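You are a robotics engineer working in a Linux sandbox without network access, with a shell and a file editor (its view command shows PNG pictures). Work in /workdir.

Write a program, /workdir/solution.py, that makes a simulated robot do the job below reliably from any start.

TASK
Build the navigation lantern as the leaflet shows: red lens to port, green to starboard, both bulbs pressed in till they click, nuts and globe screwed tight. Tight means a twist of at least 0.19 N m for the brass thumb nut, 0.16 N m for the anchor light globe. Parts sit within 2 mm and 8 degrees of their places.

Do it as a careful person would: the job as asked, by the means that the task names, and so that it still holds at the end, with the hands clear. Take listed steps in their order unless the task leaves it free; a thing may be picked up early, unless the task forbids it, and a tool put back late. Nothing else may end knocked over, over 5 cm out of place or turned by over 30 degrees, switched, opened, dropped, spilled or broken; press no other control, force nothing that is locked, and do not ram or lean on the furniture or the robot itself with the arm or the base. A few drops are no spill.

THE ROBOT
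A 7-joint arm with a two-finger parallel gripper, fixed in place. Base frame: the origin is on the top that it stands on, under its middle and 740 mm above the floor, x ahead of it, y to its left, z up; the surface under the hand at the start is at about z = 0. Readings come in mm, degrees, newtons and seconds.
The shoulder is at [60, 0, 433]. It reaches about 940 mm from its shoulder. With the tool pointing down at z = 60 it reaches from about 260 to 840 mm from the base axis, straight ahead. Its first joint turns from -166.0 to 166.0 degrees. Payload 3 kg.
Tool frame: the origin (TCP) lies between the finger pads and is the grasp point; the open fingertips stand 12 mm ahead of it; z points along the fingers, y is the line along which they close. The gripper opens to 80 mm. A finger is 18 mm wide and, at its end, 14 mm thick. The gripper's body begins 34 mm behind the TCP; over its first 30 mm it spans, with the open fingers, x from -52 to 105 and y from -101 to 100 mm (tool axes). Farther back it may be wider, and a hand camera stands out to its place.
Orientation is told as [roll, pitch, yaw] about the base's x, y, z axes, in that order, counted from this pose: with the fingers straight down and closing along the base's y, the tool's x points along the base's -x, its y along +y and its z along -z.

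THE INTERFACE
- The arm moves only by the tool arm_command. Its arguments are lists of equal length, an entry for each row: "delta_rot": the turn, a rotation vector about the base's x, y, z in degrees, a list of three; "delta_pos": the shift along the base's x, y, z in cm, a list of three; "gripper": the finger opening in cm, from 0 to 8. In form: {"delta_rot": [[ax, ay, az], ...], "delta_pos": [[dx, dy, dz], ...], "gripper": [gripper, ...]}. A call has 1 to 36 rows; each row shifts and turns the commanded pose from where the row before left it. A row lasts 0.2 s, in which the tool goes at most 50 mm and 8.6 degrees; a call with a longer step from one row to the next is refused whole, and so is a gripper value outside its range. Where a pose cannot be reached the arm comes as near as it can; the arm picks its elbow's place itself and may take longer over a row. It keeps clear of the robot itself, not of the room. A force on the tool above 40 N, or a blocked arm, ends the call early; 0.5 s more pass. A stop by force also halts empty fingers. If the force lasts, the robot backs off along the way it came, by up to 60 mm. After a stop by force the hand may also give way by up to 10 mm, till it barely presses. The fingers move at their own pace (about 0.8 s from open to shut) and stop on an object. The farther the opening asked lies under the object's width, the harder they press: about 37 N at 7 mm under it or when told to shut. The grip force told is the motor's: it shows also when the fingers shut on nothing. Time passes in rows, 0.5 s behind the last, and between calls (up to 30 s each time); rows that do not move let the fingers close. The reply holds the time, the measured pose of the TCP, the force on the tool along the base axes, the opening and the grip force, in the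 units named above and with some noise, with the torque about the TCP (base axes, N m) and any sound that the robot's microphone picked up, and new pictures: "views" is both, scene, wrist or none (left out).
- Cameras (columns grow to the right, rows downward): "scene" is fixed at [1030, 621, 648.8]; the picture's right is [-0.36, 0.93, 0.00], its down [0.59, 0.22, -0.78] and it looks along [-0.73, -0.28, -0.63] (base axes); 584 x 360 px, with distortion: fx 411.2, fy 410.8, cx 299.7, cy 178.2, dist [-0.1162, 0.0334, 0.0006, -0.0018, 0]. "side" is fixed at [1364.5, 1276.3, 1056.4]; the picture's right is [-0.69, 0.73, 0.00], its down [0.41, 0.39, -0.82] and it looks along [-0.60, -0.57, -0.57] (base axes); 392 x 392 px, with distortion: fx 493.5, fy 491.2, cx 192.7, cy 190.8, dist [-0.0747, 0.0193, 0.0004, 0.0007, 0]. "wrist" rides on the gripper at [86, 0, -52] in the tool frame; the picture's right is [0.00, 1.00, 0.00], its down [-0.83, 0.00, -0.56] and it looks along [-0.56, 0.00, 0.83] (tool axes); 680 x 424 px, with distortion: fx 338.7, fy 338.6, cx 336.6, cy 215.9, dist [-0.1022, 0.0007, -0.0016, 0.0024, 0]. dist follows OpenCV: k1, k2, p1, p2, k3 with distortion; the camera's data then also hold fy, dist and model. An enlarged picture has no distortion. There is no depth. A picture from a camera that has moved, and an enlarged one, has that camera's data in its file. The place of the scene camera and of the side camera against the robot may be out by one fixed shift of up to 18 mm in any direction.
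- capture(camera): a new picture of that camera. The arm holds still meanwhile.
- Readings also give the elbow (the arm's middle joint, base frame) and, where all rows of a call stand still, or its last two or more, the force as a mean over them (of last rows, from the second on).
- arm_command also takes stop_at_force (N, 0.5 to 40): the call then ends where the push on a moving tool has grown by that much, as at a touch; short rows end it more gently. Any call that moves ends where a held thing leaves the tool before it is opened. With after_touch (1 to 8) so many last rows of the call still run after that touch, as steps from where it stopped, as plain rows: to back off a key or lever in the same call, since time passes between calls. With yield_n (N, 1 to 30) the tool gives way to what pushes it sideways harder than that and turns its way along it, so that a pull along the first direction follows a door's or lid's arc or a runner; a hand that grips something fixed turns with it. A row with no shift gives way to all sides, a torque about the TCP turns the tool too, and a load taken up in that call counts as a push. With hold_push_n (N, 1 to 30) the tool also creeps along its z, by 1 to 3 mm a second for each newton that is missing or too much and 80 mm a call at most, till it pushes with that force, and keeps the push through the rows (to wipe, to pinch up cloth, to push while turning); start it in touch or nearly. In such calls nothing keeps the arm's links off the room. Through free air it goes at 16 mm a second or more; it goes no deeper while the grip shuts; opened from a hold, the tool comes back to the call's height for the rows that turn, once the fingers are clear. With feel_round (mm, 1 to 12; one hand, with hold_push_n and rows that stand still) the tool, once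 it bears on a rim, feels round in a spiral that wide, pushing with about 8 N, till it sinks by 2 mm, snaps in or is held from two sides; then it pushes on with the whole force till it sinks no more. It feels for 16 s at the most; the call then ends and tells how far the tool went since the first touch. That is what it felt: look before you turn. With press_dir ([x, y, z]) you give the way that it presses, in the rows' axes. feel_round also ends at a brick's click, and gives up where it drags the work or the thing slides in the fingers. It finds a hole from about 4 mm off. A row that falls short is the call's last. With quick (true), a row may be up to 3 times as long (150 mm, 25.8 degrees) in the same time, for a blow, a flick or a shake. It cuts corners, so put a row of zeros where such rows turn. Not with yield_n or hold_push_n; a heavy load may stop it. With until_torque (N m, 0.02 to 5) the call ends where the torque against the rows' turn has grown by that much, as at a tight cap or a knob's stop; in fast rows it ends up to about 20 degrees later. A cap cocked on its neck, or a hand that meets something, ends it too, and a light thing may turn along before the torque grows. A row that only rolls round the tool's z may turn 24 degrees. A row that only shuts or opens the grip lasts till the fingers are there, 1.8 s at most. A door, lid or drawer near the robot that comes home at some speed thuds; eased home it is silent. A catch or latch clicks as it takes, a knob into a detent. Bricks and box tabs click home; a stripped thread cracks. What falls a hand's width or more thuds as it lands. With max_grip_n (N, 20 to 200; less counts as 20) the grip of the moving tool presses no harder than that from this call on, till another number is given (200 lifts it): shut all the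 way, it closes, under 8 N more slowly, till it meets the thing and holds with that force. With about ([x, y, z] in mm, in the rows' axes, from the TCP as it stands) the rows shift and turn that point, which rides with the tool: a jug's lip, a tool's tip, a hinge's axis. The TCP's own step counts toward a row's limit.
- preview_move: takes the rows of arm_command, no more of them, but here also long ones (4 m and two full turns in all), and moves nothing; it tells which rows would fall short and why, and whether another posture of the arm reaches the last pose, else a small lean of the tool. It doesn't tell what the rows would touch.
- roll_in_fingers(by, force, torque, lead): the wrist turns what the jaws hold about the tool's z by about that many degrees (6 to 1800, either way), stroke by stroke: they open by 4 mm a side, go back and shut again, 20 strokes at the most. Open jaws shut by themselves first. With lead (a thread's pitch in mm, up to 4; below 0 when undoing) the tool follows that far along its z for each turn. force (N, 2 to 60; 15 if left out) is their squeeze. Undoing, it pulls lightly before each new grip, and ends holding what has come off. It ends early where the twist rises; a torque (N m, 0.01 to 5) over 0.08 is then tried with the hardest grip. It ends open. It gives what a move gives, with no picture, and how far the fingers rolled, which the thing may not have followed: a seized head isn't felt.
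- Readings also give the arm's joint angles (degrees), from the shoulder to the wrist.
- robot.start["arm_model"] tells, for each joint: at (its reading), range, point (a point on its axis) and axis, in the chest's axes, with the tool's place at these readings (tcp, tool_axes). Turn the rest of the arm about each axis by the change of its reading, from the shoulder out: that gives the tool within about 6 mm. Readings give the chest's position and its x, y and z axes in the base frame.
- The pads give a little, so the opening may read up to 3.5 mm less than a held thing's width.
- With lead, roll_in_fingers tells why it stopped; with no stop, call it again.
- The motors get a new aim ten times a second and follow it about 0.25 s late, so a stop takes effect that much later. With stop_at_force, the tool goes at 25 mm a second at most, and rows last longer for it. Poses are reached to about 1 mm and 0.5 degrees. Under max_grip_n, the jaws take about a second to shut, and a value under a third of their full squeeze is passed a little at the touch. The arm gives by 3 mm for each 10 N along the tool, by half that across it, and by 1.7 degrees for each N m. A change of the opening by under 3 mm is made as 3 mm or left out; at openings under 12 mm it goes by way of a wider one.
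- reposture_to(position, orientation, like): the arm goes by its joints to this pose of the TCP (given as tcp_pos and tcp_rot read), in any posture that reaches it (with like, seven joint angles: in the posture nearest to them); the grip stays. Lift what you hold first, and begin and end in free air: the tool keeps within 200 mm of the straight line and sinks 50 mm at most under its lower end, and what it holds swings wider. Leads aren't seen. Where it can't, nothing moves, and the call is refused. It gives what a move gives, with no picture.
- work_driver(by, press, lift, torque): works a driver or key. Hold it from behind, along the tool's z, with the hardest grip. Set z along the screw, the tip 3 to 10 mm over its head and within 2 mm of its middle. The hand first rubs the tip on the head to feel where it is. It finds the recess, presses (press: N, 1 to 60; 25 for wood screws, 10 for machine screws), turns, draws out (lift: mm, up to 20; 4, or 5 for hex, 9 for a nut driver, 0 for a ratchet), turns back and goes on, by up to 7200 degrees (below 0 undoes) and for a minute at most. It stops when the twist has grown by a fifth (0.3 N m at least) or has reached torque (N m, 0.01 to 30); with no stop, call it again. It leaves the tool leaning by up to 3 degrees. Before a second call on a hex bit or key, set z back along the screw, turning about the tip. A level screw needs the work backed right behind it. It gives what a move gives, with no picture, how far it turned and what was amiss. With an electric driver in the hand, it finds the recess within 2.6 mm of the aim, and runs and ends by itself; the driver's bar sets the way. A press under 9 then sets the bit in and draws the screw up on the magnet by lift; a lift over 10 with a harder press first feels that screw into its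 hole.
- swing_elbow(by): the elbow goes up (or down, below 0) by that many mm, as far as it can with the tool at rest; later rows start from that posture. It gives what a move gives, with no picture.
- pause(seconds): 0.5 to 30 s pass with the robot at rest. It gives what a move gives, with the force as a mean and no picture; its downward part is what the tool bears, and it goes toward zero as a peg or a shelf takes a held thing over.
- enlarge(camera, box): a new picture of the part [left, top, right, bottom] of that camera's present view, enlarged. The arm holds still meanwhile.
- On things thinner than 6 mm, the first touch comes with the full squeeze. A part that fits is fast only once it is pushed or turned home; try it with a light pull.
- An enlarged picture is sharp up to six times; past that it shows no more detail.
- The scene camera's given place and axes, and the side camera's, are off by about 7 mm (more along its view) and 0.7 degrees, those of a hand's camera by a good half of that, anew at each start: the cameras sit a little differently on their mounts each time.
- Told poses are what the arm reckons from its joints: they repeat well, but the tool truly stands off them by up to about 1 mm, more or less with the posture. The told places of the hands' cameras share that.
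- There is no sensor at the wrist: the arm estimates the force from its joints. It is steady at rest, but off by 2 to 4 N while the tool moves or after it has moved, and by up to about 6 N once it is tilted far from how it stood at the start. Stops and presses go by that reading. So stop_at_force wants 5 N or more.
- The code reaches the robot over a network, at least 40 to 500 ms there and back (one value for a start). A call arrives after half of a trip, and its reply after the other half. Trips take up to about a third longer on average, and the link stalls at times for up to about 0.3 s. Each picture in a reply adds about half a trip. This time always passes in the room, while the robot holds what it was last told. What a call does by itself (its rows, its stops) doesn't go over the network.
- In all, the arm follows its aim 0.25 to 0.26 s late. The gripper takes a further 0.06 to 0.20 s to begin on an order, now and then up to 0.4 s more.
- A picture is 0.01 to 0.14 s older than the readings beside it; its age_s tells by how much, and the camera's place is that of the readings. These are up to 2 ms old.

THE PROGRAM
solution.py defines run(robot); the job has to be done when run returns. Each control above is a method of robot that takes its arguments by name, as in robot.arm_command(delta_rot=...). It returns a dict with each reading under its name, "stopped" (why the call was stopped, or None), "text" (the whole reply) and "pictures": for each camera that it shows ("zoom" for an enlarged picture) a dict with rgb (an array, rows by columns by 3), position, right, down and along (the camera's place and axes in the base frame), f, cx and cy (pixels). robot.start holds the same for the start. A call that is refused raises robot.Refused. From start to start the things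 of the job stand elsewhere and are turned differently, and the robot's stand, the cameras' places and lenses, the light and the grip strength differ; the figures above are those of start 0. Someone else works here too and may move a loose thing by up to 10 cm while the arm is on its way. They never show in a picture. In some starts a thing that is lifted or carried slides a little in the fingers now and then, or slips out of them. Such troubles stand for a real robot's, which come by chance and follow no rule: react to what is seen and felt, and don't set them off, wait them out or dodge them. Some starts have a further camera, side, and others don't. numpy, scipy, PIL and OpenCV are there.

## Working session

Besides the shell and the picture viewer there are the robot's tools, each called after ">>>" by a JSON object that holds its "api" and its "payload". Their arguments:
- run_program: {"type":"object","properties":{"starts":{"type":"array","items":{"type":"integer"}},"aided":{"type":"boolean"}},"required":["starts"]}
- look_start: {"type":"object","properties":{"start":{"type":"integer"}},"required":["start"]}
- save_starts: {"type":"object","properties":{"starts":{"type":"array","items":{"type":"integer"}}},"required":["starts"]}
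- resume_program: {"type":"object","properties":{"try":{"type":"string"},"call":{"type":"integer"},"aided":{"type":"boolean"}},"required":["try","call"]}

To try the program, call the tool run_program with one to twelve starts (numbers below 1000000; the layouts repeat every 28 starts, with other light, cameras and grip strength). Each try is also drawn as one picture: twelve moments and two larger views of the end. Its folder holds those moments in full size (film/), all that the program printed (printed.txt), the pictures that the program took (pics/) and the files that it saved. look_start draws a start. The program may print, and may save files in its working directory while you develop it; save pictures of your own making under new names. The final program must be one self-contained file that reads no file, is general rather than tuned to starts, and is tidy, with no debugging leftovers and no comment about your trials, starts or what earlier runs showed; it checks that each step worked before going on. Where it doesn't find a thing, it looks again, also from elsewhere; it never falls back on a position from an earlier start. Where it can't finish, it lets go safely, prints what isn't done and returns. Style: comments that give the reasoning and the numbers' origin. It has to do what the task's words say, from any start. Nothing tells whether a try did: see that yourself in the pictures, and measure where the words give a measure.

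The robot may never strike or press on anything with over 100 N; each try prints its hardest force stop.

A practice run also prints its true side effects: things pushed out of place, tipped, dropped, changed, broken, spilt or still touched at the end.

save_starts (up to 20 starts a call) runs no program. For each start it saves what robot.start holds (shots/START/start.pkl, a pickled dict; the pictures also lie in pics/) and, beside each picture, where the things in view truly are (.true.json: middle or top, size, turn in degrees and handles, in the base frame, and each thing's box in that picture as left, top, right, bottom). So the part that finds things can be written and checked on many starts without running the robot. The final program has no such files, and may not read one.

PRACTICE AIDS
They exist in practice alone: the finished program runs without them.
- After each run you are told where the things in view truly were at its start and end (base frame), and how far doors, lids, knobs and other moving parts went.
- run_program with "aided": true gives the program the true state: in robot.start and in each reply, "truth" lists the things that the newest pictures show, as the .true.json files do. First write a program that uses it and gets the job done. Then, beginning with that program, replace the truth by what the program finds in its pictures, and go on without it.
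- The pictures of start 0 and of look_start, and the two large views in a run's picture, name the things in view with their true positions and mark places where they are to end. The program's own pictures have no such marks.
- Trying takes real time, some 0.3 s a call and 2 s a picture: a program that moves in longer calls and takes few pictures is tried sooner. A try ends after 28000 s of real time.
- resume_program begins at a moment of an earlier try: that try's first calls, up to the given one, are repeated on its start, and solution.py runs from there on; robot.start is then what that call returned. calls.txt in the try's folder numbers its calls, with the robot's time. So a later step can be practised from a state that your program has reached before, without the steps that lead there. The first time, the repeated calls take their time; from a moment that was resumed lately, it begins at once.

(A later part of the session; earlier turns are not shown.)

```bash
cd /workdir && cat src/30_shapes.py && cat trc && cat src/dev_log.py
```

```text
# ---------------------------------------------------------------------------------------------
# The kit. Sizes are measured from enlarged pictures. A part's origin lies at its bottom, on its
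# axis. The foot's frame has x to the bow, y to port and its origin on the table.
# ---------------------------------------------------------------------------------------------

BOARD_TOP, PLATE_TOP, FLOOR, RIM, SOCKET_TOP = 9.2, 20.2, 45.7, 53, 56.6
DECK_SEAT, DECK_TOP, STUD_TOP = 91.4, 96, 107
BOARD = (-190.0, 140.0, -420.0, 420.0)
SECTOR = 112.5  # the side lights' arc: screens and studs stand at this bearing from the bow
STUDS = [pose(R=turn(Z, a)) @ pose([57, 0, 0]) for a in (0, SECTOR, -SECTOR)]
SLOTS = [pose(R=turn(Z, a)) @ pose([31.75, 0, FLOOR]) for a in (0, SECTOR, -SECTOR)]


def bulb_shape(base, body, length):
    return Shape(lathe([(0, 0), (base - 1.2, 0), (base, 1.2), (base, 14), (body, 14),
                        (body, length - 2), (body - 2, length), (0, length)], n=24))


def lens_shape(span):
    return Shape(lathe([(39.2, 0), (40, 1), (40, 45), (36, 45), (36, 1), (36.8, 0)], span, 16))


def deck_shape():
    faces = lathe([(0, 0), (48, 0), (48, 3.2), (20, 3.2), (20, 17.5), (16.3, 17.5), (16.3, 3.2),
                   (9.1, 3.2), (9.1, 16), (5.6, 16), (5.6, 3.2), (0, 3.2)], n=48)
    for stud in STUDS:
        faces += moved(lathe([(8, 0), (8, 3.9), (3.5, 3.9), (3.5, 0)], n=16), stud)
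    return Shape(faces)


def foot_shape():
    faces = lathe([(0, 41), (48, 41), (48, FLOOR), (44, FLOOR), (44, RIM), (40.5, RIM),
                   (40.5, FLOOR), (35.5, FLOOR), (35.5, RIM), (32, RIM), (32, FLOOR), (0, FLOOR)])
    return Shape(faces + moved(SCREEN.faces, SLOTS[0]))


SCREEN = Shape(block(-13.5, 10.5, -2.5, 2.5, 0, 45.4) + block(10.5, 13.5, -2.5, 2.5, 0, 7.5)
               + block(10.5, 13.5, -7.9, 7.9, 7.5, 45.4))
NUT = Shape(lathe([(7, 0), (7, 5.4), (12.3, 5.4), (12.3, 15.4), (3.3, 15.4), (3.3, 0)]))
GLOBE = Shape(lathe([(0, 0), (26.3, 0), (26.3, 14.5), (25, 14.5), (25, 47), (26.4, 47),
                     (26.4, 51), (0, 51)]))
DECK = deck_shape()
PLATE = Shape(block(-85, 85, -100, 100, PLATE_TOP - 0.1, PLATE_TOP))
LABELS = Shape([face for y in (-96.2, 54.2) for face in
                block(-61.3, -41.1, y, y + 42, PLATE_TOP + 0.5, PLATE_TOP + 0.51)])
FOOT = foot_shape()
SOCKET = Shape(lathe([(11.5, FLOOR), (11.5, SOCKET_TOP), (7.7, SOCKET_TOP), (7.7, FLOOR)], n=24))
POSTS = Shape([f for stud in STUDS for f in
               moved(lathe([(0, FLOOR), (3, FLOOR), (3, STUD_TOP), (0, STUD_TOP)], n=12), stud)])
PEDESTAL = Shape(lathe([(0, PLATE_TOP), (42, PLATE_TOP), (48, 41), (0, 41)], n=16)
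                 + [f for stud in STUDS for f in moved(block(-12, 8, -8, 8, 39, FLOOR), stud)])
# The board carries wooden holders for the bulbs and the screens, and a wash basket stands off
# its port end.
RINGS = [(75, 170), (75, -320)]
RACKS = [(x - 6.5, x + 6.5, 152, 188, BOARD_TOP, 17) for x in (-20, -95)]
HOLDERS = Shape([f for rack in RACKS for f in block(*rack)] + [f for x, y in RINGS for f in moved(
    lathe([(15, BOARD_TOP), (15, 17), (8, 17), (8, BOARD_TOP)], n=16), pose([x, y, 0]))])
BASKET = Shape(block(-184, 107, 441, 700, 0, 68))
STEPS = [(*BOARD, 0, BOARD_TOP), (-85, 85, -100, 100, BOARD_TOP, PLATE_TOP)]
BOARD_BLOCK, PLATE_BLOCK = (Shape(block(*step)) for step in STEPS)


def level_at(x, y):
    """The height of table, board or plate at this place in the foot's frame."""
    return np.max([top * ((x > x0) & (x < x1) & (y > y0) & (y < y1))
                   for x0, x1, y0, y1, _, top in STEPS], 0)


def clearances(points):
    """How far a cloud in the foot's frame is from the table, each step and each holder."""
    x, y, z = points.T
    gaps = [z] + [np.max([x0 - x, x - x1, y0 - y, y - y1, z - top], 0)
                  for x0, x1, y0, y1, _, top in STEPS + RACKS]
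    gaps += [np.maximum(np.hypot(x - a, y - b) - 15, z - 17) for a, b in RINGS]
    return np.min(gaps, 1)


def fingers(width):
    """The two fingers in the tool's frame, a little oversize, for what they hide."""
    faces = []
    for side in (pose(), pose(R=turn(Z, 180))):
        y = width / 2
        section = [(y, 13), (y, -40), (y + 28, -40), (y + 28, -24), (y + 15, -4), (y + 15, 13)]
        faces += moved(prism(section, -10.5, 10.5), side @ pose(R=np.c_[Y, Z, X]))
    return Shape(faces)


# The roots of the open fingers' black pads; toward their faces the pads are rounded.
PADS = Shape([face for y in (-48.8, 44) for face in block(-9.4, 9.6, y, y + 4.8, -5.1, 8.9)])
PAD_FACES = Shape([face for y in (-44.1, 42.9) for face in block(-9.7, 9.9, y, y + 1.2, -5.4, 9.2)])

# The leaflet leans back at 60 degrees. Its origin is under its lower edge.
LEAFLET_TOP, LEAFLET_LEAN = 265, 0.575
LEAFLET = Shape(moved(prism([(0.7, 3), (0.8, 3), (151.4, LEAFLET_TOP), (151.3, LEAFLET_TOP)],
                            -210.5, 210.5), pose(R=turn(X, 90))))


def leaflet_room(wider):
    """The leaflet and the room under it, as steps."""
    return Shape([face for z in range(0, LEAFLET_TOP, 5) for face in
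                  block(z * LEAFLET_LEAN - 2, 195, -211 - wider, 211 + wider, 0, z + 5)])
#!/bin/bash
# tr RUN [from to] : compact trace
f=$(ls -d /workdir/runs/*$1 | tail -1)/trace.txt
sed -e 's/stopped in row \([0-9]*\): the force on the tool changed by as much as was asked.*/STOP@\1/' -e 's/the commanded pose.*//' -e 's/arm_command //' -e 's/reposture_to {[^}]*}/JUMP/' -e 's/ M\[[^]]*\]//' -e 's/enlarge {camera: wrist,box: \([^}]*\)}.*/LOOK \1/' -e 's/mean force: \[[^]]*\]//' -e 's/,r: \[-\?0.0,-\?0.0,-\?0.0\]//' $f | awk -v a=${2:-0} -v b=${3:-99999} '/^[0-9]/{n=$1} n>=a && n<=b' | cut -c1-${W:-230}
import pickle, time, traceback
np.set_printoptions(precision=2, suppress=True, linewidth=200)
class Spy:
    """dev only: records all calls"""
    def __init__(self, robot):
        self._r = robot; self.start = robot.start; self.Refused = robot.Refused; self.log = [('start', {}, robot.start)]
        self._f = open('trace.txt', 'w'); self._p = open('log.pkl', 'wb'); pickle.dump(self.log[0], self._p); self.n = 0
    def say(self, *a):
        print('   #', *a, file=self._f, flush=True)
    def __getattr__(self, name):
        fn = getattr(self._r, name)
        def call(**kw):
            self.n += 1
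            short = {k: v for k, v in kw.items() if k not in ('delta_pos', 'delta_rot', 'gripper', 'like')}
            for k in ('position', 'orientation', 'box'):
                if k in short: short[k] = np.round(short[k], 1).tolist()
            if 'delta_pos' in kw:
                short = dict(n=len(kw['gripper']), d=np.round(np.sum(kw['delta_pos'], 0) * 10, 1).tolist(), r=np.round(np.sum(kw['delta_rot'], 0), 1).tolist(), g=round(kw['gripper'][-1] * 10, 1), **short)
            try: r = fn(**kw)
            except Exception as e:
                print(self.n, name, short, 'REFUSED', e, file=self._f, flush=True); pickle.dump((name, kw, None), self._p); raise
            known = ('time', 'tcp_pos', 'tcp_rot', 'wrist_force', 'wrist_torque', 'width', 'grasp_force', 'joint angles', 'elbow', 'chest position', 'chest axes', 'text', 'pictures', 'truth', 'stopped', "joints allow a turn about the tool's z of")
            extra = [l for l in r['text'].split('\n') if l.split(':')[0] not in known and not l.startswith(('zoom', 'wrist', 'scene', 'side', 'picture'))]
            s = ''
            if 'tcp_pos' in r and name not in ('enlarge', 'capture'): s = 't%.0f p%s r%s F%s M%s w%s g%s' % (r['time'], r['tcp_pos'], r['tcp_rot'], r['wrist_force'], r['wrist_torque'], r['width'], r['grasp_force'])
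            print(self.n, name, str(short).replace("'", '').replace(', ', ','), '->', s.replace(', ', ','), r['stopped'] or '', ' | '.join(extra), file=self._f, flush=True)
            r2 = dict(r)
            if 'pictures' in r2: r2['pictures'] = {k: dict(v, rgb=cv2.imencode('.png', v['rgb'])[1]) for k, v in r2['pictures'].items()}
            pickle.dump((name, kw, r2), self._p); self._p.flush()
            return r
        return call
```

```bash
cd /workdir && grep -n "STATE\|>>" runs/029_start6/trace.txt | tail -22 | cut -c1-200; cat tmp/mj.py; ls runs/029_start6 | tail -30
```

```text
277:   # STATE 5 call 207
318:   # STATE 6 call 236
362:   # STATE 7 call 268
405:   # STATE 8 call 299
500:   # STATE 9 call 377
593:   # STATE 10 call 453
733:   # >> Trouble: the nut does not run down its stud
758:   # STATE 11 call 592
778:   # STATE 12 call 608
801:   # STATE 13 call 627
823:   # STATE 14 call 645
842:   # STATE 15 call 660
861:   # STATE 16 call 675
880:   # STATE 17 call 690
946:   # STATE 18 call 740
965:   # >> Trouble: stopped on the way: the held thing left the tool; the commanded pose is now the measured one
970:   # >> Trouble: the globe has left the fingers
991:   # >> Trouble: stopped on the way: the held thing left the tool; the commanded pose is now the measured one
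995:   # >> Trouble: the globe has left the fingers
1084:   # >> Trouble: the globe does not go into its place
1187:   # >> Trouble: the globe does not go into its place
1188:   # >> NOT DONE 18 screw the globe on
import sys; exec(open('/workdir/tmp/dev.py').read())
d=sorted(glob.glob('/workdir/runs/*'+sys.argv[1]))[-1]; n=int(sys.argv[2]); ims=[];lab=[]
for a in sys.argv[3:]:
    f=sorted(glob.glob(d+'/o%04d_*.jpg'%int(a)))
    if f: ims.append(cv2.imread(f[-1])); lab.append(f[-1].split('/')[-1])
    else:
        L=globals().get('L') or loadlog(d); ims.append(gam(L[int(a)][2]['pictures']['zoom']['rgb'])); lab.append(a)
montage(ims,n,labels=lab)
o0893_hand.jpg
o0899_hand.jpg
o0902_hand.jpg
o0908_hand.jpg
o0911_hand.jpg
o0913_notice639.jpg
o0915_hand.jpg
o0919_hand.jpg
pics
printed.txt
solution.py
state01.pkl
state02.pkl
state03.pkl
state04.pkl
state05.pkl
state06.pkl
state07.pkl
state08.pkl
state09.pkl
state10.pkl
state11.pkl
state12.pkl
state13.pkl
state14.pkl
state15.pkl
state16.pkl
state17.pkl
state18.pkl
trace.txt
```

```bash
cd /workdir && W=210 ./trc 029_start6 740 830; ls runs/029_start6 | grep "o07[4-9]\|o08[0-1]" | tr '\n' ' '
```

```text
740 {n: 3,d: [0.0,0.0,45.0],g: 25.5} -> t1395 p[395.6,279.6,172.6] r[-0.1,-0.3,59.7] F[-0.6,1.1,-1.6] w25.5 g0.1  
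   # DONE 17 press the small bulb in t1395 real 2324
   # STATE 18 call 740
741 JUMP -> t1397 p[93.4,335.9,133.9] r[0.0,0.1,150.2] F[1.3,1.9,-1.8] w25.5 g0.0  
742 {n: 1,d: [0.0,0.0,0.0],g: 80.0} -> t1399 p[93.8,336.1,133.8] r[0.1,0.0,150.0] F[1.0,2.1,-2.0] w79.9 g0.1  
743 pause {seconds: 0.5} -> t1400 p[93.8,336.1,133.9] r[0.1,0.0,150.0] F[1.1,2.1,-2.1] w79.9 g0.0  
744 LOOK [87,50,631,389]
   # notice 1.8s ['globe r0 [73.3,349.8,33.5] s1.9'] gone ['globe']
   # plan 0.3s globe cost 0.2 final True w52 o64 T0 tilt 0>0 to [395.0,279.5,96.0] r0
745 JUMP -> t1406 p[73.4,349.8,113.0] r[0.1,-0.2,45.0] F[-0.2,1.9,-1.2] w79.9 g0.1  
746 pause {seconds: 0.5} -> t1408 p[73.3,349.8,113.1] r[0.1,-0.2,45.1] F[0.0,2.0,-1.3] w79.9 g0.0  
747 LOOK [185,104,496,298]
   # notice 1.8s ['globe r0 [73.0,349.4,34.1] s4.5'] gone ['globe']
748 {n: 1,d: [0.0,0.0,0.0],g: 64.0} -> t1412 p[73.3,349.8,113.0] r[0.1,-0.2,45.1] F[-0.2,1.9,-1.3] w62.9 g0.0  
749 {n: 15,d: [-0.2,-0.4,-59.4],r: [-0.0,0.1,-0.0],g: 64.0,stop_at_force: 8} -> t1416 p[73.3,349.6,53.3] r[0.1,-0.2,45.1] F[1.0,2.2,-0.1] w62.9 g0.1  
750 {n: 1,d: [0.0,0.0,0.0],g: 0.0,max_grip_n: 30} -> t1418 p[73.3,349.6,53.3] r[0.1,-0.2,45.1] F[1.3,2.3,-0.3] w52.9 g25.1  
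751 {n: 4,d: [0.0,0.0,60.0],r: [-5.0,0.2,0.0],g: 0.0} -> t1419 p[72.6,349.5,113.6] r[-3.3,3.5,45.0] F[0.2,1.8,-2.8] w52.9 g25.2  
752 pause {seconds: 0.5} -> t1421 p[72.7,349.6,113.4] r[-3.3,3.5,45.0] F[0.4,2.0,-2.8] w52.9 g24.5  
753 LOOK [173,212,511,423]
   # inhand globe 0.90 [ 0.5  0.1  0.1  0.3  0.4 -0.6] w 52.9 
754 JUMP -> t1423 p[144.8,361.9,130.1] r[-2.0,3.5,44.7] F[-0.3,1.9,-1.4] w37.7 g0.2 the held thing left the tool; 
   # >> Trouble: stopped on the way: the held thing left the tool; 
755 {n: 4,d: [0.0,0.0,60.0],g: 0.0} -> t1425 p[141.1,361.7,189.6] r[-2.1,3.3,45.1] F[-1.1,1.4,-1.0] w0.0 g10.4  
756 pause {seconds: 0.5} -> t1426 p[141.1,361.7,189.4] r[-2.1,3.4,45.1] F[-1.1,1.2,-0.9] w0.0 g10.4  
757 LOOK [0,0,680,424]
   # notice 1.1s ['globe r0 [107.0,353.3,34.3] s1.1'] gone []
   # >> Trouble: the globe has left the fingers
758 {n: 1,d: [0.0,0.0,0.0],g: 12.0} -> t1429 p[141.1,361.7,189.4] r[-2.1,3.4,45.1] F[-1.2,1.3,-0.9] w12.0 g0.0  
759 JUMP -> t1431 p[84.9,341.8,134.3] r[0.1,-0.1,30.2] F[-1.0,2.1,-0.6] w12.0 g0.1  
760 {n: 1,d: [0.0,0.0,0.0],g: 80.0} -> t1432 p[85.1,341.9,134.4] r[0.1,-0.1,30.2] F[-1.0,2.1,-0.8] w79.5 g0.1  
761 pause {seconds: 0.5} -> t1434 p[85.1,341.9,134.4] r[0.1,-0.1,30.2] F[-0.9,2.2,-0.8] w79.5 g0.0  
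762 LOOK [44,50,587,389]
   # notice 1.8s ['globe r0 [107.1,354.1,33.6] s1.9'] gone ['globe']
   # plan 0.3s globe cost 0.2 final True w52 o64 T0 tilt 0>0 to [395.0,279.5,96.0] r0
763 JUMP -> t1443 p[106.9,353.8,112.9] r[0.1,0.0,-90.1] F[0.0,2.9,-0.6] w79.5 g0.1  
764 pause {seconds: 0.5} -> t1444 p[106.9,353.9,112.9] r[0.1,0.0,-90.2] F[-0.1,2.9,-0.6] w79.5 g0.1  
765 LOOK [145,56,534,298]
   # notice 1.6s ['globe r0 [107.1,354.3,33.9] s3.5'] gone ['globe']
766 {n: 1,d: [0.0,0.0,0.0],g: 64.0} -> t1448 p[106.9,353.8,112.9] r[0.1,0.0,-89.7] F[-0.1,2.1,-1.0] w65.5 g0.1  
767 {n: 15,d: [0.0,0.1,-59.7],r: [0.1,0.0,-0.0],g: 64.0,stop_at_force: 8} -> t1452 p[107.2,354.3,52.8] r[0.1,0.0,-89.7] F[-0.1,2.5,-1.5] w65.5 g0.0  
768 {n: 1,d: [0.0,0.0,0.0],g: 0.0,max_grip_n: 30} -> t1454 p[107.2,354.4,52.9] r[0.1,0.0,-89.7] F[0.1,2.5,-1.4] w52.6 g25.1  
769 {n: 4,d: [0.0,0.0,60.0],g: 0.0} -> t1456 p[106.9,354.1,113.0] r[0.1,0.0,-89.6] F[0.8,2.5,-1.7] w52.6 g25.2  
770 pause {seconds: 0.5} -> t1457 p[107.2,354.0,112.7] r[0.1,0.0,-89.6] F[0.6,2.5,-1.8] w52.6 g25.4  
771 LOOK [141,177,538,424]
   # inhand globe 0.70 [-0.1 -0.1 -0.2  0.  -0.9  1.2] w 52.6 
772 {n: 1,d: [0.0,0.0,15.0],g: 0.0} -> t1459 p[107.5,354.2,128.1] r[0.1,0.1,-89.7] F[-0.3,1.8,-1.9] w52.6 g24.8  
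773 JUMP -> t1461 p[318.9,325.9,176.6] r[0.3,0.0,-143.8] F[-0.5,1.4,-1.2] w32.6 g0.1 the held thing left the tool; 
   # >> Trouble: stopped on the way: the held thing left the tool; 
774 pause {seconds: 0.5} -> t1462 p[315.2,327.8,175.8] r[0.4,0.0,-143.0] F[-1.2,2.3,-0.9] w0.0 g14.2  
775 LOOK [0,0,680,424]
   # notice 1.2s ['globe r0 [195.2,389.3,34.2] s0.9'] gone []
   # >> Trouble: the globe has left the fingers
776 {n: 1,d: [0.0,0.0,0.0],g: 12.0} -> t1465 p[315.2,327.9,175.8] r[0.4,0.0,-143.0] F[-1.1,2.4,-0.8] w12.0 g0.0  
777 JUMP -> t1467 p[213.3,406.6,134.6] r[0.1,-0.2,-135.0] F[-0.1,2.1,-0.1] w12.0 g0.2  
778 {n: 1,d: [0.0,0.0,0.0],g: 80.0} -> t1469 p[213.5,406.4,134.6] r[0.0,-0.2,-135.0] F[-0.1,2.2,-0.1] w79.9 g0.1  
779 pause {seconds: 0.5} -> t1470 p[213.5,406.4,134.6] r[0.0,-0.2,-135.0] F[-0.1,2.2,-0.1] w79.9 g0.0  
780 LOOK [98,88,580,388]
   # notice 1.9s ['globe r0 [198.8,385.4,35.4] s2.3'] gone ['globe']
   # plan 0.3s globe cost 0.2 final True w52 o64 T0 tilt 0>0 to [395.0,279.5,96.0] r0
781 JUMP -> t1475 p[198.6,385.1,115.4] r[0.0,-0.1,-104.7] F[-0.7,2.0,-0.1] w79.9 g0.0  
782 pause {seconds: 0.5} -> t1476 p[198.9,385.2,115.3] r[0.0,-0.1,-104.8] F[-1.4,1.9,-1.8] w79.9 g0.0  
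783 LOOK [158,61,535,296]
   # notice 1.8s [] gone []
784 {n: 1,d: [0.0,0.0,0.0],g: 64.0} -> t1480 p[198.9,385.2,115.3] r[0.0,-0.1,-104.8] F[-1.4,1.9,-1.8] w63.4 g0.0  
785 {n: 16,d: [0.0,0.0,-60.0],g: 64.0,stop_at_force: 8} -> t1484 p[198.6,385.6,54.5] r[0.0,-0.1,-104.8] F[-0.4,0.7,-0.3] w63.4 g0.0  
786 {n: 1,d: [0.0,0.0,0.0],g: 0.0,max_grip_n: 30} -> t1486 p[198.7,385.6,54.5] r[0.0,-0.1,-104.8] F[-0.1,1.1,-0.1] w53.8 g25.5  
787 {n: 4,d: [0.0,0.0,60.0],g: 0.0} -> t1488 p[199.0,385.1,114.9] r[0.0,-0.1,-104.8] F[-1.0,1.3,-1.8] w53.8 g24.9  
788 pause {seconds: 0.5} -> t1490 p[199.0,385.0,114.5] r[0.0,-0.1,-104.8] F[-1.0,1.3,-1.9] w53.8 g24.9  
789 LOOK [152,182,541,424]
   # inhand globe 0.65 [ 0.8 -0.4  0.1 -1.  -1.  -0.5] w 53.8 
790 {n: 1,d: [0.0,0.0,30.0],g: 0.0} -> t1492 p[198.9,384.5,144.2] r[0.0,-0.2,-104.8] F[0.9,2.7,-1.7] w53.8 g25.5  
791 JUMP -> t1494 p[393.9,280.0,201.0] r[0.1,0.0,-164.6] F[-0.3,2.0,-2.3] w53.8 g24.7  
792 pause {seconds: 0.5} -> t1496 p[394.0,279.9,201.0] r[0.1,0.0,-164.7] F[-0.3,2.0,-2.2] w53.8 g24.8  
793 LOOK [138,182,526,424]
   # inhand globe 0.64 [ 0.6 -0.4  0.1 -0.7 -0.6 -0.4] w 53.8 
794 pause {seconds: 0.5} -> t1498 p[394.0,279.9,201.0] r[0.1,0.0,-164.7] F[-0.3,2.1,-2.2] w53.8 g24.5  
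795 LOOK [0,0,680,424]
   # foot [ 0.55  0.45 -0.15  0.14 -0.05  0.14]
796 {n: 1,d: [-0.3,-0.9,0.0],r: [0.7,-0.4,-0.3],g: 0.0} -> t1501 p[394.5,279.0,200.8] r[-0.5,0.4,-165.2] F[-0.8,1.7,-2.2] w53.8 g25.3  
797 {n: 9,d: [0.0,0.0,-44.5],g: 0.0,stop_at_force: 8} -> t1503 p[395.0,278.4,179.1] r[-0.5,0.4,-165.2] F[-1.0,2.2,-0.6] w53.8 g25.6 STOP@6
   # lower globe False off [0.4,-0.1,38.6] calls 1
798 pause {seconds: 0.5} -> t1504 p[395.0,278.3,179.1] r[-0.5,0.4,-165.2] F[-1.0,2.3,-0.7] w53.8 g24.5  
799 LOOK [138,182,527,424]
   # inhand globe 0.59 [ 0.4 -0.3 -0.  -0.3 -0.6  0.4] w 53.8 
800 {n: 3,d: [0.0,0.0,21.9],g: 0.0} -> t1507 p[394.7,278.3,200.6] r[-0.5,0.4,-165.2] F[-0.6,1.1,-3.3] w53.8 g24.7  
801 pause {seconds: 0.5} -> t1508 p[394.8,278.2,201.4] r[-0.5,0.4,-165.2] F[-0.3,1.5,-1.5] w53.8 g25.3  
802 LOOK [138,182,526,424]
   # inhand globe 0.65 [ 0.3 -0.3 -0.1 -1.3  0.2 -0.3] w 53.8 
803 pause {seconds: 0.5} -> t1511 p[394.9,278.2,201.4] r[-0.5,0.4,-165.2] F[-0.4,1.5,-1.7] w53.8 g25.0  
804 LOOK [0,0,680,424]
   # foot [ 0.73  0.4  -0.26  0.13 -0.08  0.16]
805 {n: 1,d: [0.0,0.2,0.0],r: [0.5,0.8,0.2],g: 0.0} -> t1513 p[394.9,279.1,200.9] r[-1.4,-0.2,-165.2] F[1.0,1.3,-3.3] w53.8 g24.8  
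806 {n: 9,d: [0.0,0.0,-44.7],g: 0.0,stop_at_force: 8} -> t1515 p[394.6,279.3,179.1] r[-1.4,-0.2,-165.2] F[1.1,2.6,-1.3] w53.8 g24.6 STOP@6
   # lower globe False off [-0.4,-1.7,38.8] calls 1
807 pause {seconds: 0.5} -> t1516 p[394.6,279.3,179.1] r[-1.4,-0.2,-165.2] F[1.1,2.8,-1.4] w53.8 g25.1  
808 LOOK [140,182,528,424]
   # inhand globe 0.63 [ 0.5 -0.3 -0.  -0.3 -0.6 -0.1] w 53.8 
809 {n: 3,d: [0.0,0.0,21.9],g: 0.0} -> t1519 p[394.4,278.7,201.2] r[-1.4,-0.2,-165.2] F[-0.5,1.3,-2.6] w53.8 g25.1  
810 pause {seconds: 0.5} -> t1520 p[394.4,278.7,201.0] r[-1.4,-0.2,-165.2] F[-0.5,1.3,-2.5] w53.8 g24.5  
811 LOOK [139,182,527,424]
   # inhand globe 0.60 [ 0.5 -0.3 -0.  -0.6 -0.5  0.7] w 53.8 
812 pause {seconds: 0.5} -> t1523 p[394.5,278.7,201.0] r[-1.4,-0.2,-165.2] F[-0.6,1.3,-2.6] w53.8 g24.5  
813 LOOK [0,0,680,424]
   # foot [ 0.52  0.26 -0.15  0.13 -0.06  0.15]
814 {n: 1,d: [0.1,-0.6,0.0],r: [-0.6,-1.0,1.2],g: 0.0} -> t1525 p[395.0,277.6,200.4] r[-0.2,0.7,-163.8] F[-0.6,1.5,-2.3] w53.8 g24.9  
815 {n: 9,d: [0.0,0.0,-44.5],g: 0.0,stop_at_force: 8} -> t1527 p[394.9,278.1,179.0] r[-0.2,0.7,-163.8] F[0.6,1.8,0.1] w53.6 g24.8 STOP@6
   # lower globe False off [0.5,0.5,38.5] calls 1
816 pause {seconds: 0.5} -> t1528 p[395.0,278.1,179.0] r[-0.2,0.7,-163.8] F[0.4,1.8,-0.2] w53.6 g24.7  
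817 LOOK [138,183,525,424]
   # inhand globe 0.66 [ 0.2 -0.3 -0.2 -1.  -0.2  0.5] w 53.6 
818 {n: 3,d: [0.0,0.0,22.0],g: 0.0} -> t1531 p[394.5,278.1,201.3] r[-0.2,0.7,-163.8] F[-0.6,2.1,-2.0] w53.6 g25.1  
819 pause {seconds: 0.5} -> t1532 p[394.6,278.1,201.0] r[-0.2,0.7,-163.8] F[-0.6,2.1,-2.1] w53.6 g24.4  
820 LOOK [139,182,526,424]
   # inhand globe 0.64 [ 0.2 -0.3 -0.2 -0.9 -0.2 -0.2] w 53.6 
821 pause {seconds: 0.5} -> t1535 p[394.6,278.1,201.1] r[-0.2,0.7,-163.8] F[-0.8,2.1,-2.2] w53.6 g24.7  
822 LOOK [0,0,680,424]
   # foot [ 0.43  0.38 -0.03  0.13 -0.08  0.13]
823 {n: 1,d: [0.2,0.9,0.0],r: [0.5,0.6,-1.2],g: 0.0} -> t1537 p[395.6,279.2,200.6] r[-1.1,0.1,-164.8] F[-1.4,2.0,-1.6] w53.6 g24.6  
824 {n: 9,d: [0.0,0.0,-44.6],g: 0.0,stop_at_force: 8} -> t1539 p[395.6,279.2,178.8] r[-1.1,0.1,-164.8] F[1.4,2.5,-1.5] w53.6 g24.6 STOP@6
   # lower globe False off [0.6,-0.8,38.4] calls 1
825 pause {seconds: 0.5} -> t1540 p[395.4,279.2,178.8] r[-1.1,0.1,-164.8] F[1.2,2.5,-2.1] w53.6 g24.8  
826 LOOK [139,182,527,424]
   # inhand globe 0.67 [ 0.1 -0.3 -0.2 -1.1 -0.5  0.2] w 53.6 
827 {n: 3,d: [0.0,0.0,22.2],g: 0.0} -> t1543 p[394.4,278.8,201.1] r[-1.1,0.1,-164.8] F[-0.2,1.7,-2.6] w53.6 g24.5  
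828 pause {seconds: 0.5} -> t1544 p[394.6,278.9,201.2] r[-1.1,0.1,-164.8] F[0.1,2.2,-2.5] w53.6 g25.1  
829 LOOK [140,182,527,424]
   # inhand globe 0.66 [ 0.  -0.2 -0.3 -0.8 -0.5 -0.4] w 53.6 
830 pause {seconds: 0.5} -> t1547 p[394.7,278.9,201.3] r[-1.1,0.1,-164.8] F[0.2,2.1,-2.6] w53.6 g25.4  
o0744_notice255.jpg o0747_notice625.jpg o0753_hand.jpg o0757_notice674.jpg o0762_notice907.jpg o0765_notice289.jpg o0771_hand.jpg o0775_notice907.jpg o0780_notice243.jpg o0783_notice808.jpg o0789_hand.jpg o0793_hand.jpg o0799_hand.jpg o0802_hand.jpg o0808_hand.jpg o0811_hand.jpg o0817_hand.jpg 
```

```bash
cd /workdir && python tmp/mj.py 029_start6 2 747 753 765 780 783 789
```

```text
(no output)
```

View /workdir/tmp/m.png

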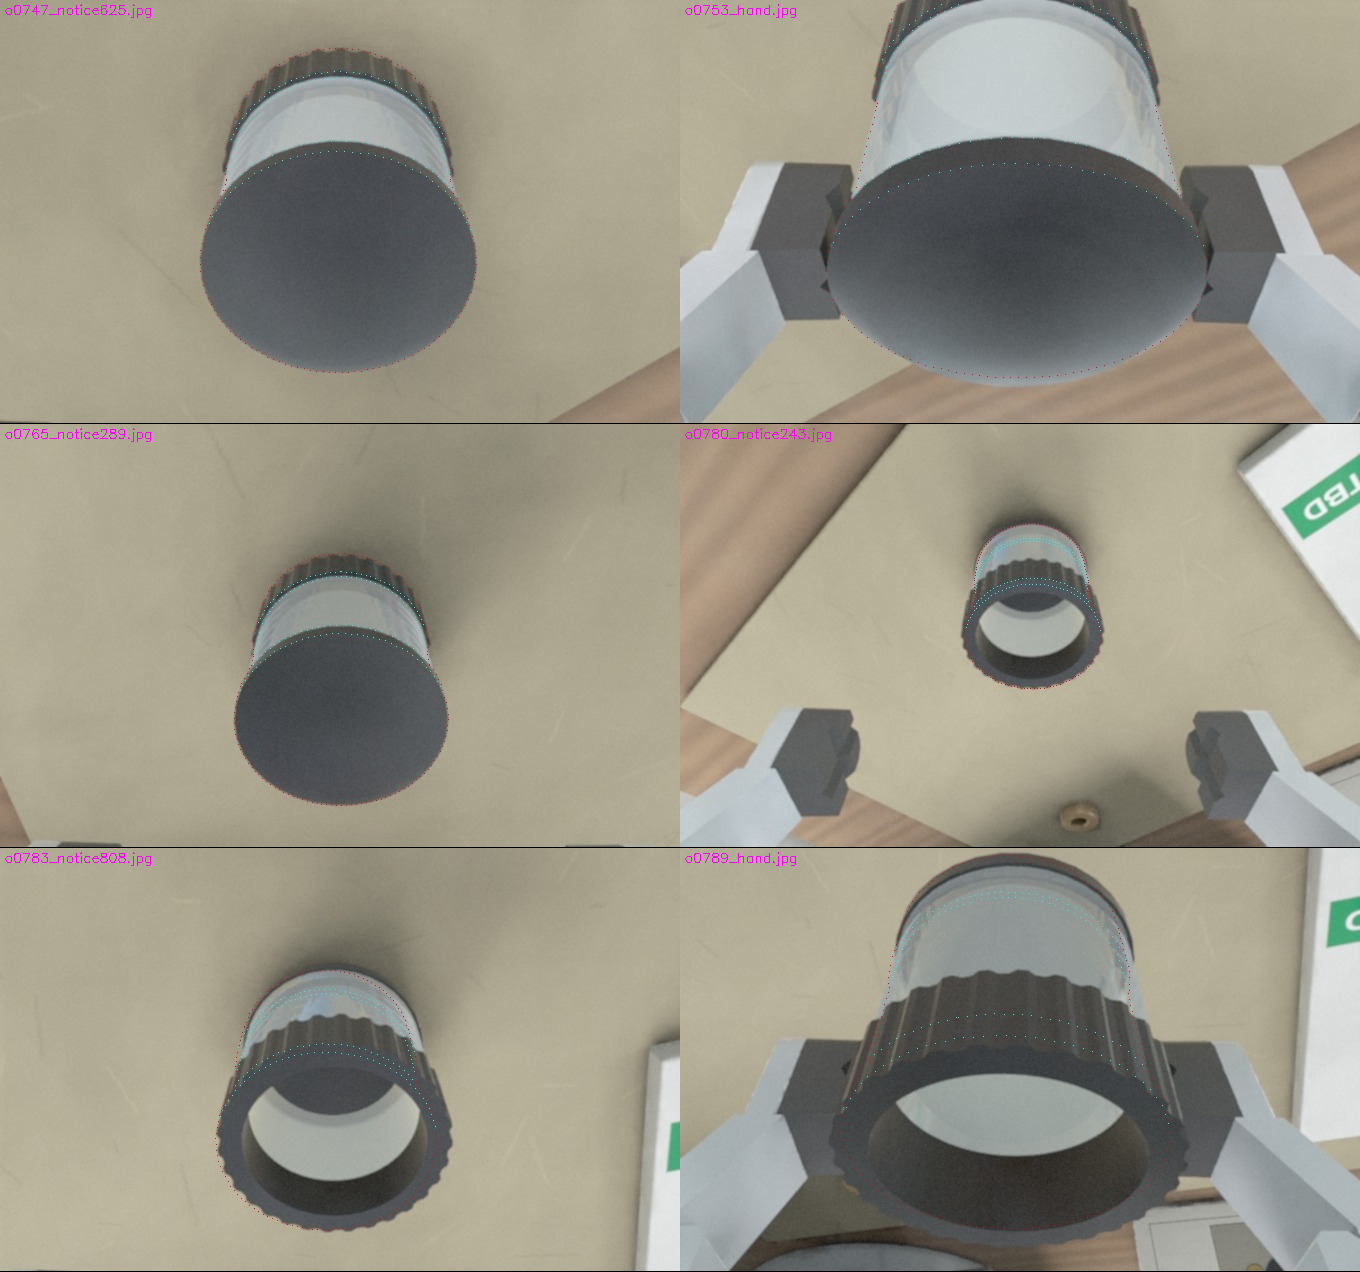

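```bash
cd /workdir && grep -n "STATE\|>>" runs/029_start2/trace.txt | tail -14 | cut -c1-170; n=$(grep "STATE 10" runs/029_start2/trace.txt | awk '{print $NF}'); W=200 ./trc 029_start2 $n 99999 | grep -v pause | head -70
```

```text
301:   # STATE 5 call 222
342:   # STATE 6 call 251
386:   # STATE 7 call 283
429:   # STATE 8 call 314
527:   # STATE 9 call 395
656:   # >> Trouble: stopped on the way: None
667:   # STATE 10 call 513
678:   # >> Trouble: stopped on the way: row 5 (row 5: the arm would meet the robot's body; short by 19.0 mm and 0.0 degrees)
687:   # >> Trouble: the hand can't get at the nut
695:   # >> Trouble: the hand can't get at the nut
703:   # >> Trouble: the hand can't get at the nut
711:   # >> Trouble: the hand can't get at the nut
719:   # >> Trouble: the hand can't get at the nut
720:   # >> NOT DONE 10 put the starboard nut on
513 LOOK [241,236,542,424]
   # gap 0.48 sup 0.95
   # DONE 9 put the port nut on t841 real 1447
   # STATE 10 call 513
514 {n: 1,d: [0.0,0.0,15.0],g: 80.0} -> t842 p[298.2,447.4,158.4] r[-0.1,0.2,-105.0] F[-1.2,1.3,0.4] w79.6 g0.1  
515 JUMP -> t847 p[222.2,103.2,153.2] r[20.0,34.2,59.9] F[-1.9,0.7,-0.1] w79.6 g0.1  
516 {n: 2,d: [0.0,0.0,-45.0],g: 80.0} -> t848 p[221.9,103.0,107.5] r[20.1,34.3,60.1] F[-1.1,1.4,0.9] w79.6 g0.1  
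518 LOOK [105,75,539,346]
   # notice 1.7s ['nut r0 [170.4,83.2,16.5] s2.6'] gone ['nut']
   # plan 0.4s nut cost 10.7 final False w25 o37 T0 tilt 53>53 to [330.8,175.0,9.3] r0
519 {n: 8,d: [0.0,0.0,225.0],g: 80.0} -> t854 p[222.3,103.0,333.0] r[19.9,34.0,60.0] F[-1.2,1.1,-0.6] w79.6 g0.1  
520 JUMP -> t855 p[169.8,83.5,328.3] r[0.3,52.5,0.3] F[-2.2,0.3,-0.1] w79.6 g0.0  
521 {n: 8,d: [0.0,0.0,-240.0],g: 80.0} -> t857 p[170.4,83.0,196.6] r[0.2,52.6,0.2] F[-2.2,0.6,-0.1] w79.6 g0.0  out of reach, approached as far as the arm can: row 5 (row 5: the arm would meet the rob
   # >> Trouble: stopped on the way: row 5 (row 5: the arm would meet the robot's body; short by 19.0 mm and 0.0 degrees)
522 {n: 5,d: [0.0,0.0,135.0],g: 80.0} -> t858 p[170.4,83.5,331.7] r[0.2,52.3,0.2] F[-2.8,0.5,-1.9] w79.6 g0.1  
523 JUMP -> t860 p[212.8,120.9,197.5] r[-20.0,34.3,0.1] F[-1.2,3.5,0.7] w79.6 g0.1  
524 {n: 3,d: [0.0,0.0,-90.0],g: 80.0} -> t861 p[213.2,121.3,106.9] r[-20.0,34.4,0.1] F[0.3,1.0,0.4] w79.6 g0.0  
526 LOOK [88,44,633,384]
   # notice 0.8s ['nut r0 [170.3,83.1,16.1] s1.9'] gone ['nut']
   # plan 0.6s nut None
   # plan 0.6s nut None
   # >> Trouble: the hand can't get at the nut
527 {n: 4,d: [0.0,0.0,60.0],g: 80.0} -> t866 p[212.7,120.8,167.2] r[-19.8,34.1,0.2] F[1.2,1.8,-0.8] w79.6 g0.1  
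528 JUMP -> t867 p[221.2,108.8,106.8] r[-20.2,34.0,-14.9] F[-1.3,0.4,0.2] w79.6 g0.1  
530 LOOK [85,47,639,392]
   # notice 1.4s ['nut r0 [170.2,82.8,16.2] s1.9'] gone ['nut']
   # plan 0.6s nut None
   # plan 0.6s nut None
   # >> Trouble: the hand can't get at the nut
531 {n: 4,d: [0.0,0.0,60.0],g: 80.0} -> t873 p[221.2,108.9,167.2] r[-20.1,33.9,-14.7] F[-1.8,0.9,-0.6] w79.6 g0.1  
532 JUMP -> t874 p[221.6,108.7,106.5] r[-20.2,34.0,-15.3] F[-2.6,0.6,2.3] w79.6 g0.1  
534 LOOK [83,46,638,392]
   # notice 1.5s ['nut r0 [170.4,82.9,16.1] s1.9'] gone ['nut']
   # plan 0.6s nut None
   # plan 0.5s nut None
   # >> Trouble: the hand can't get at the nut
535 {n: 4,d: [0.0,0.0,60.0],g: 80.0} -> t879 p[220.7,108.6,167.2] r[-20.1,33.8,-15.2] F[-1.4,-0.5,-0.1] w79.6 g0.0  
536 JUMP -> t881 p[221.1,108.4,106.6] r[-20.2,34.0,-15.3] F[-1.0,1.8,0.9] w79.6 g0.1  
538 LOOK [84,48,639,393]
   # notice 1.5s ['nut r0 [170.6,82.9,16.2] s1.9'] gone ['nut']
   # plan 0.6s nut None
   # plan 0.6s nut None
   # >> Trouble: the hand can't get at the nut
539 {n: 4,d: [0.0,0.0,60.0],g: 80.0} -> t886 p[221.1,108.9,166.6] r[-20.1,33.9,-15.2] F[-1.6,0.4,0.4] w79.6 g0.0  
540 JUMP -> t887 p[221.4,108.7,106.6] r[-20.2,34.0,-15.3] F[-2.2,1.6,0.6] w79.6 g0.1  
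542 LOOK [84,47,638,393]
   # notice 1.6s ['nut r0 [170.3,82.8,16.1] s1.9'] gone ['nut']
   # plan 0.6s nut None
   # plan 0.6s nut None
   # >> Trouble: the hand can't get at the nut
   # >> NOT DONE 10 put the starboard nut on
543 {n: 4,d: [0.0,0.0,60.0],g: 80.0} -> t893 p[221.4,108.4,166.8] r[-20.1,33.9,-15.2] F[-1.4,0.8,0.2] w79.6 g0.0  
544 {n: 10,d: [0.0,0.0,150.0],g: 80.0} -> t896 p[221.4,108.3,317.1] r[-20.1,33.8,-15.2] F[-1.9,-0.2,0.6] w79.6 g0.1  
```

```bash
cd /workdir && W=200 ./trc 029_start2 396 512 | grep -v "pause\|foot \[" | cut -c1-180 | awk 'NR<=24 || NR>=75' | head -90
```

```text
396 JUMP -> t640 p[294.7,175.5,145.1] r[-20.1,0.1,-45.0] F[-0.9,1.1,0.8] w79.8 g0.1  
397 {n: 1,d: [0.0,0.0,-30.0],g: 80.0} -> t641 p[294.7,175.3,115.5] r[-20.2,0.2,-44.9] F[-0.1,-0.7,1.4] w79.8 g0.0  
399 LOOK [124,77,591,368]
   # notice 0.9s ['nut r0 [278.5,137.5,16.2] s2.4'] gone ['nut']
   # plan 0.2s nut cost 2.6 final True w25 o37 T0 tilt 0>0 to [298.3,447.6,96.1] r0
400 JUMP -> t646 p[278.2,137.0,83.7] r[0.2,0.2,-60.0] F[-1.1,1.0,-1.0] w79.8 g0.1  
402 LOOK [224,165,448,304]
   # notice 1.0s ['nut r0 [277.9,138.4,17.7] s6.8'] gone ['nut']
403 {n: 1,d: [0.0,0.0,0.0],g: 36.6} -> t650 p[278.2,137.1,83.6] r[0.1,0.2,-59.9] F[-1.2,1.0,-0.9] w37.3 g0.2  
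404 {n: 15,d: [-0.6,1.0,-58.4],g: 36.6,stop_at_force: 8} -> t654 p[277.7,138.5,24.6] r[0.1,0.2,-59.9] F[-2.1,0.0,0.5] w37.3 g0.0  
405 {n: 1,d: [0.0,0.0,0.0],g: 0.0,max_grip_n: 30} -> t655 p[277.7,138.5,24.6] r[0.1,0.2,-59.9] F[-2.4,-0.2,0.3] w24.0 g26.8  
406 {n: 4,d: [0.0,0.0,60.0],g: 0.0} -> t657 p[277.6,138.4,84.8] r[0.1,0.2,-59.9] F[-2.0,1.0,0.3] w24.0 g27.0  
408 LOOK [247,308,433,424]
   # inhand nut 0.97 [ 0.5  0.   0.6  0.  -0.8  0.2] w 24.0 
409 {n: 3,d: [0.0,0.0,45.0],r: [-5.4,8.4,0.0],g: 0.0} -> t659 p[278.2,138.1,129.8] r[-10.1,-0.5,-60.0] F[-0.1,1.4,-1.7] w24.0 g26.8  
410 JUMP -> t661 p[298.3,448.2,141.1] r[0.0,0.1,-22.1] F[1.0,0.1,-1.1] w24.0 g27.2  
412 LOOK [254,307,439,422]
   # inhand nut 0.92 [ 0.5  0.   0.6  0.  -0.9  0.3] w 24.0 
414 LOOK [0,0,680,424]
415 {n: 1,d: [0.6,-0.7,0.0],r: [0.7,1.1,0.3],g: 0.0} -> t665 p[299.1,447.2,140.8] r[0.2,1.2,-22.3] F[1.2,1.6,-0.6] w24.0 g26.4  
416 {n: 4,d: [0.0,0.0,-15.0],g: 0.0,stop_at_force: 8} -> t666 p[298.8,447.1,126.2] r[0.2,1.2,-22.3] F[0.1,1.6,1.0] w24.0 g27.2  
417 {n: 12,d: [0.0,0.0,-17.0],g: 0.0,stop_at_force: 8} -> t668 p[298.8,447.5,117.5] r[0.2,1.2,-22.3] F[-2.1,0.4,-0.7] w23.8 g26.0 STOP@8
418 {n: 2,d: [0.0,0.0,0.0],g: 0.0,hold_push_n: 8,feel_round: 2.5} -> t674 p[298.7,447.5,117.2] r[0.7,1.1,-22.8] F[-2.0,0.7,-0.4] w23.8 g25.7 stopped in row 2: it sank and bears aga
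   # lower nut True off [0.5,0.5,5.1] calls 3
471 LOOK [0,0,680,424]
473 LOOK [274,239,544,408]
   # gap 3.12 sup 0.89
474 {n: 1,d: [0.0,0.0,0.0],g: 34.0} -> t775 p[298.0,447.7,142.7] r[0.1,0.0,-120.2] F[1.1,-0.7,-0.7] w35.8 g0.0  
475 {n: 7,d: [0.1,0.7,-30.2],g: 34.0,stop_at_force: 8} -> t777 p[298.4,448.2,113.0] r[0.2,-0.1,-120.2] F[-0.3,0.0,0.0] w35.8 g0.1  
476 {n: 3,d: [0.0,0.0,0.0],r: [0.0,0.0,9.7],g: 0.0,max_grip_n: 20} -> t779 p[298.5,448.0,112.8] r[0.1,0.0,-110.2] F[0.1,3.6,0.4] w24.5 g19.4  
477 {n: 14,d: [0.0,0.0,-0.8],r: [0.0,0.0,-277.1],g: 0.0} -> t783 p[298.2,447.9,112.0] r[0.0,0.1,-27.9] F[-0.1,-1.3,0.6] w24.5 g19.2  
478 {n: 1,d: [0.0,0.0,0.0],g: 34.0} -> t784 p[298.2,448.0,112.0] r[-0.1,0.1,-27.3] F[0.5,0.0,0.6] w34.6 g0.0  
479 {n: 13,d: [0.0,0.0,0.8],r: [0.0,0.0,232.4],g: 0.0,max_grip_n: 20} -> t788 p[298.7,447.8,113.1] r[-0.1,0.0,-155.1] F[0.8,-1.8,0.5] w24.2 g18.1  
480 {n: 14,d: [0.0,0.0,-0.8],r: [0.0,0.0,-277.1],g: 0.0} -> t791 p[298.4,447.7,112.4] r[0.0,0.2,-72.4] F[-0.7,-0.1,0.6] w23.8 g20.0  
481 {n: 1,d: [0.0,0.0,0.0],g: 34.0} -> t792 p[298.4,447.7,112.3] r[0.0,0.2,-72.5] F[-0.1,0.8,-0.4] w33.8 g0.0  
482 {n: 14,d: [0.0,0.0,0.8],r: [0.0,0.0,274.2],g: 0.0,max_grip_n: 20} -> t797 p[298.8,447.8,113.1] r[-0.1,0.1,-158.0] F[1.5,-2.9,0.0] w24.1 g18.7  
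483 {n: 14,d: [0.0,0.0,-0.8],r: [0.0,0.0,-277.1],g: 0.0} -> t800 p[298.4,447.6,112.2] r[-0.1,0.0,-75.7] F[1.9,-3.7,0.9] w23.8 g16.8  
484 {n: 1,d: [0.0,0.0,0.0],g: 34.0} -> t801 p[297.9,448.3,112.2] r[-0.1,0.0,-75.2] F[-0.3,0.6,0.3] w33.8 g0.1  
485 {n: 2,d: [0.0,0.0,30.0],r: [13.2,-7.0,0.0],g: 34.0} -> t802 p[299.0,448.3,142.7] r[10.5,10.9,-74.2] F[-1.9,2.2,0.6] w33.8 g0.2  
486 {n: 1,d: [0.0,0.0,15.0],r: [4.4,-2.3,-0.0],g: 34.0} -> t803 p[297.6,448.2,156.9] r[13.8,14.6,-73.4] F[-3.0,0.3,2.5] w33.8 g0.1  
487 {n: 1,d: [0.0,0.0,15.0],g: 34.0} -> t804 p[297.9,448.2,172.0] r[13.7,14.5,-73.4] F[-0.2,2.2,-0.7] w33.8 g0.2  
488 JUMP -> t807 p[298.3,447.3,158.3] r[0.0,-0.1,-44.9] F[-0.5,1.6,0.8] w33.8 g0.0  
489 {n: 1,d: [0.0,0.0,-15.0],g: 34.0} -> t808 p[298.5,447.8,142.8] r[0.0,0.0,-45.0] F[-0.2,1.2,0.8] w33.8 g0.0  
490 {n: 1,d: [0.0,0.0,0.0],g: 80.0} -> t809 p[298.4,447.7,142.7] r[-0.1,0.0,-45.0] F[-0.4,0.8,0.7] w80.0 g0.1  
492 LOOK [0,0,680,424]
494 LOOK [158,236,459,424]
   # gap -0.69 sup 0.87
495 {n: 1,d: [0.0,0.0,0.0],g: 34.0} -> t814 p[298.4,447.6,142.5] r[-0.1,0.0,-45.0] F[-0.4,1.0,0.7] w35.0 g0.0  
496 {n: 6,d: [0.2,-0.1,-29.7],g: 34.0,stop_at_force: 8} -> t816 p[298.4,447.8,112.9] r[-0.1,0.0,-45.0] F[1.0,2.1,1.4] w35.0 g0.0  
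497 {n: 4,d: [0.0,0.0,0.0],r: [0.0,0.0,40.6],g: 0.0,max_grip_n: 20} -> t818 p[297.9,447.7,113.0] r[-0.1,-0.2,-4.2] F[-0.5,0.1,0.3] w24.4 g17.2  
498 {n: 11,d: [0.0,0.0,0.6],r: [0.0,0.0,214.9],g: 0.0} -> t821 p[298.8,447.8,113.6] r[0.2,-0.1,-149.2] F[1.2,3.3,1.5] w24.4 g17.5  
499 {n: 1,d: [0.0,0.0,0.0],g: 34.0} -> t822 p[298.1,447.5,113.8] r[0.2,-0.1,-149.7] F[-0.9,2.6,1.0] w34.4 g0.0  
500 {n: 10,d: [0.0,0.0,-0.6],r: [0.0,0.0,-171.7],g: 0.0,max_grip_n: 20} -> t826 p[298.6,447.8,113.5] r[0.2,0.1,38.7] F[0.3,1.6,0.1] w24.2 g17.8  
501 {n: 11,d: [0.0,0.0,0.6],r: [0.0,0.0,214.9],g: 0.0} -> t829 p[298.6,447.7,114.2] r[0.2,-0.1,-106.2] F[-1.3,-0.4,0.7] w24.2 g17.9  
502 {n: 1,d: [0.0,0.0,0.0],g: 34.0} -> t830 p[298.6,447.7,114.1] r[0.1,-0.1,-106.3] F[-0.6,0.0,0.8] w34.2 g0.1  
503 {n: 1,d: [0.0,0.0,30.0],g: 34.0} -> t831 p[298.2,447.3,143.3] r[0.1,-0.1,-106.3] F[0.0,1.4,0.2] w34.2 g0.1  
504 {n: 1,d: [0.0,0.0,15.0],g: 34.0} -> t832 p[298.2,447.4,158.8] r[0.1,-0.1,-106.3] F[0.0,-0.1,-0.1] w34.2 g0.1  
505 {n: 1,d: [0.0,0.0,15.0],g: 34.0} -> t832 p[298.7,447.1,173.5] r[0.2,-0.1,-106.3] F[-0.7,2.3,-0.3] w34.2 g0.0  
506 {n: 1,d: [0.0,0.0,15.0],g: 34.0} -> t833 p[298.1,447.6,188.6] r[0.1,-0.1,-106.3] F[-0.6,2.0,0.6] w34.2 g0.0  
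   # >> Trouble: stopped on the way: None
507 JUMP -> t836 p[298.2,447.7,172.9] r[-0.1,0.2,-105.0] F[-1.4,0.6,-2.4] w34.2 g0.1  
508 {n: 1,d: [0.0,0.0,-30.0],g: 34.0} -> t837 p[299.0,447.6,143.1] r[-0.1,0.1,-105.0] F[-1.0,1.9,0.5] w34.2 g0.1  
509 {n: 1,d: [0.0,0.0,0.0],g: 80.0} -> t838 p[298.9,447.4,143.0] r[-0.1,0.1,-105.0] F[-1.0,1.9,0.1] w79.6 g0.1  
511 LOOK [0,0,680,424]
```

```bash
cd /workdir && python tmp/mj.py 029_start2 2 518 526 530 542; ls runs/029_start2/film | head -20
```

```text
00_0s.png
01_39s.png
02_76s.png
03_119s.png
04_166s.png
05_210s.png
06_290s.png
07_360s.png
08_499s.png
09_691s.png
10_768s.png
11_895s.png
```

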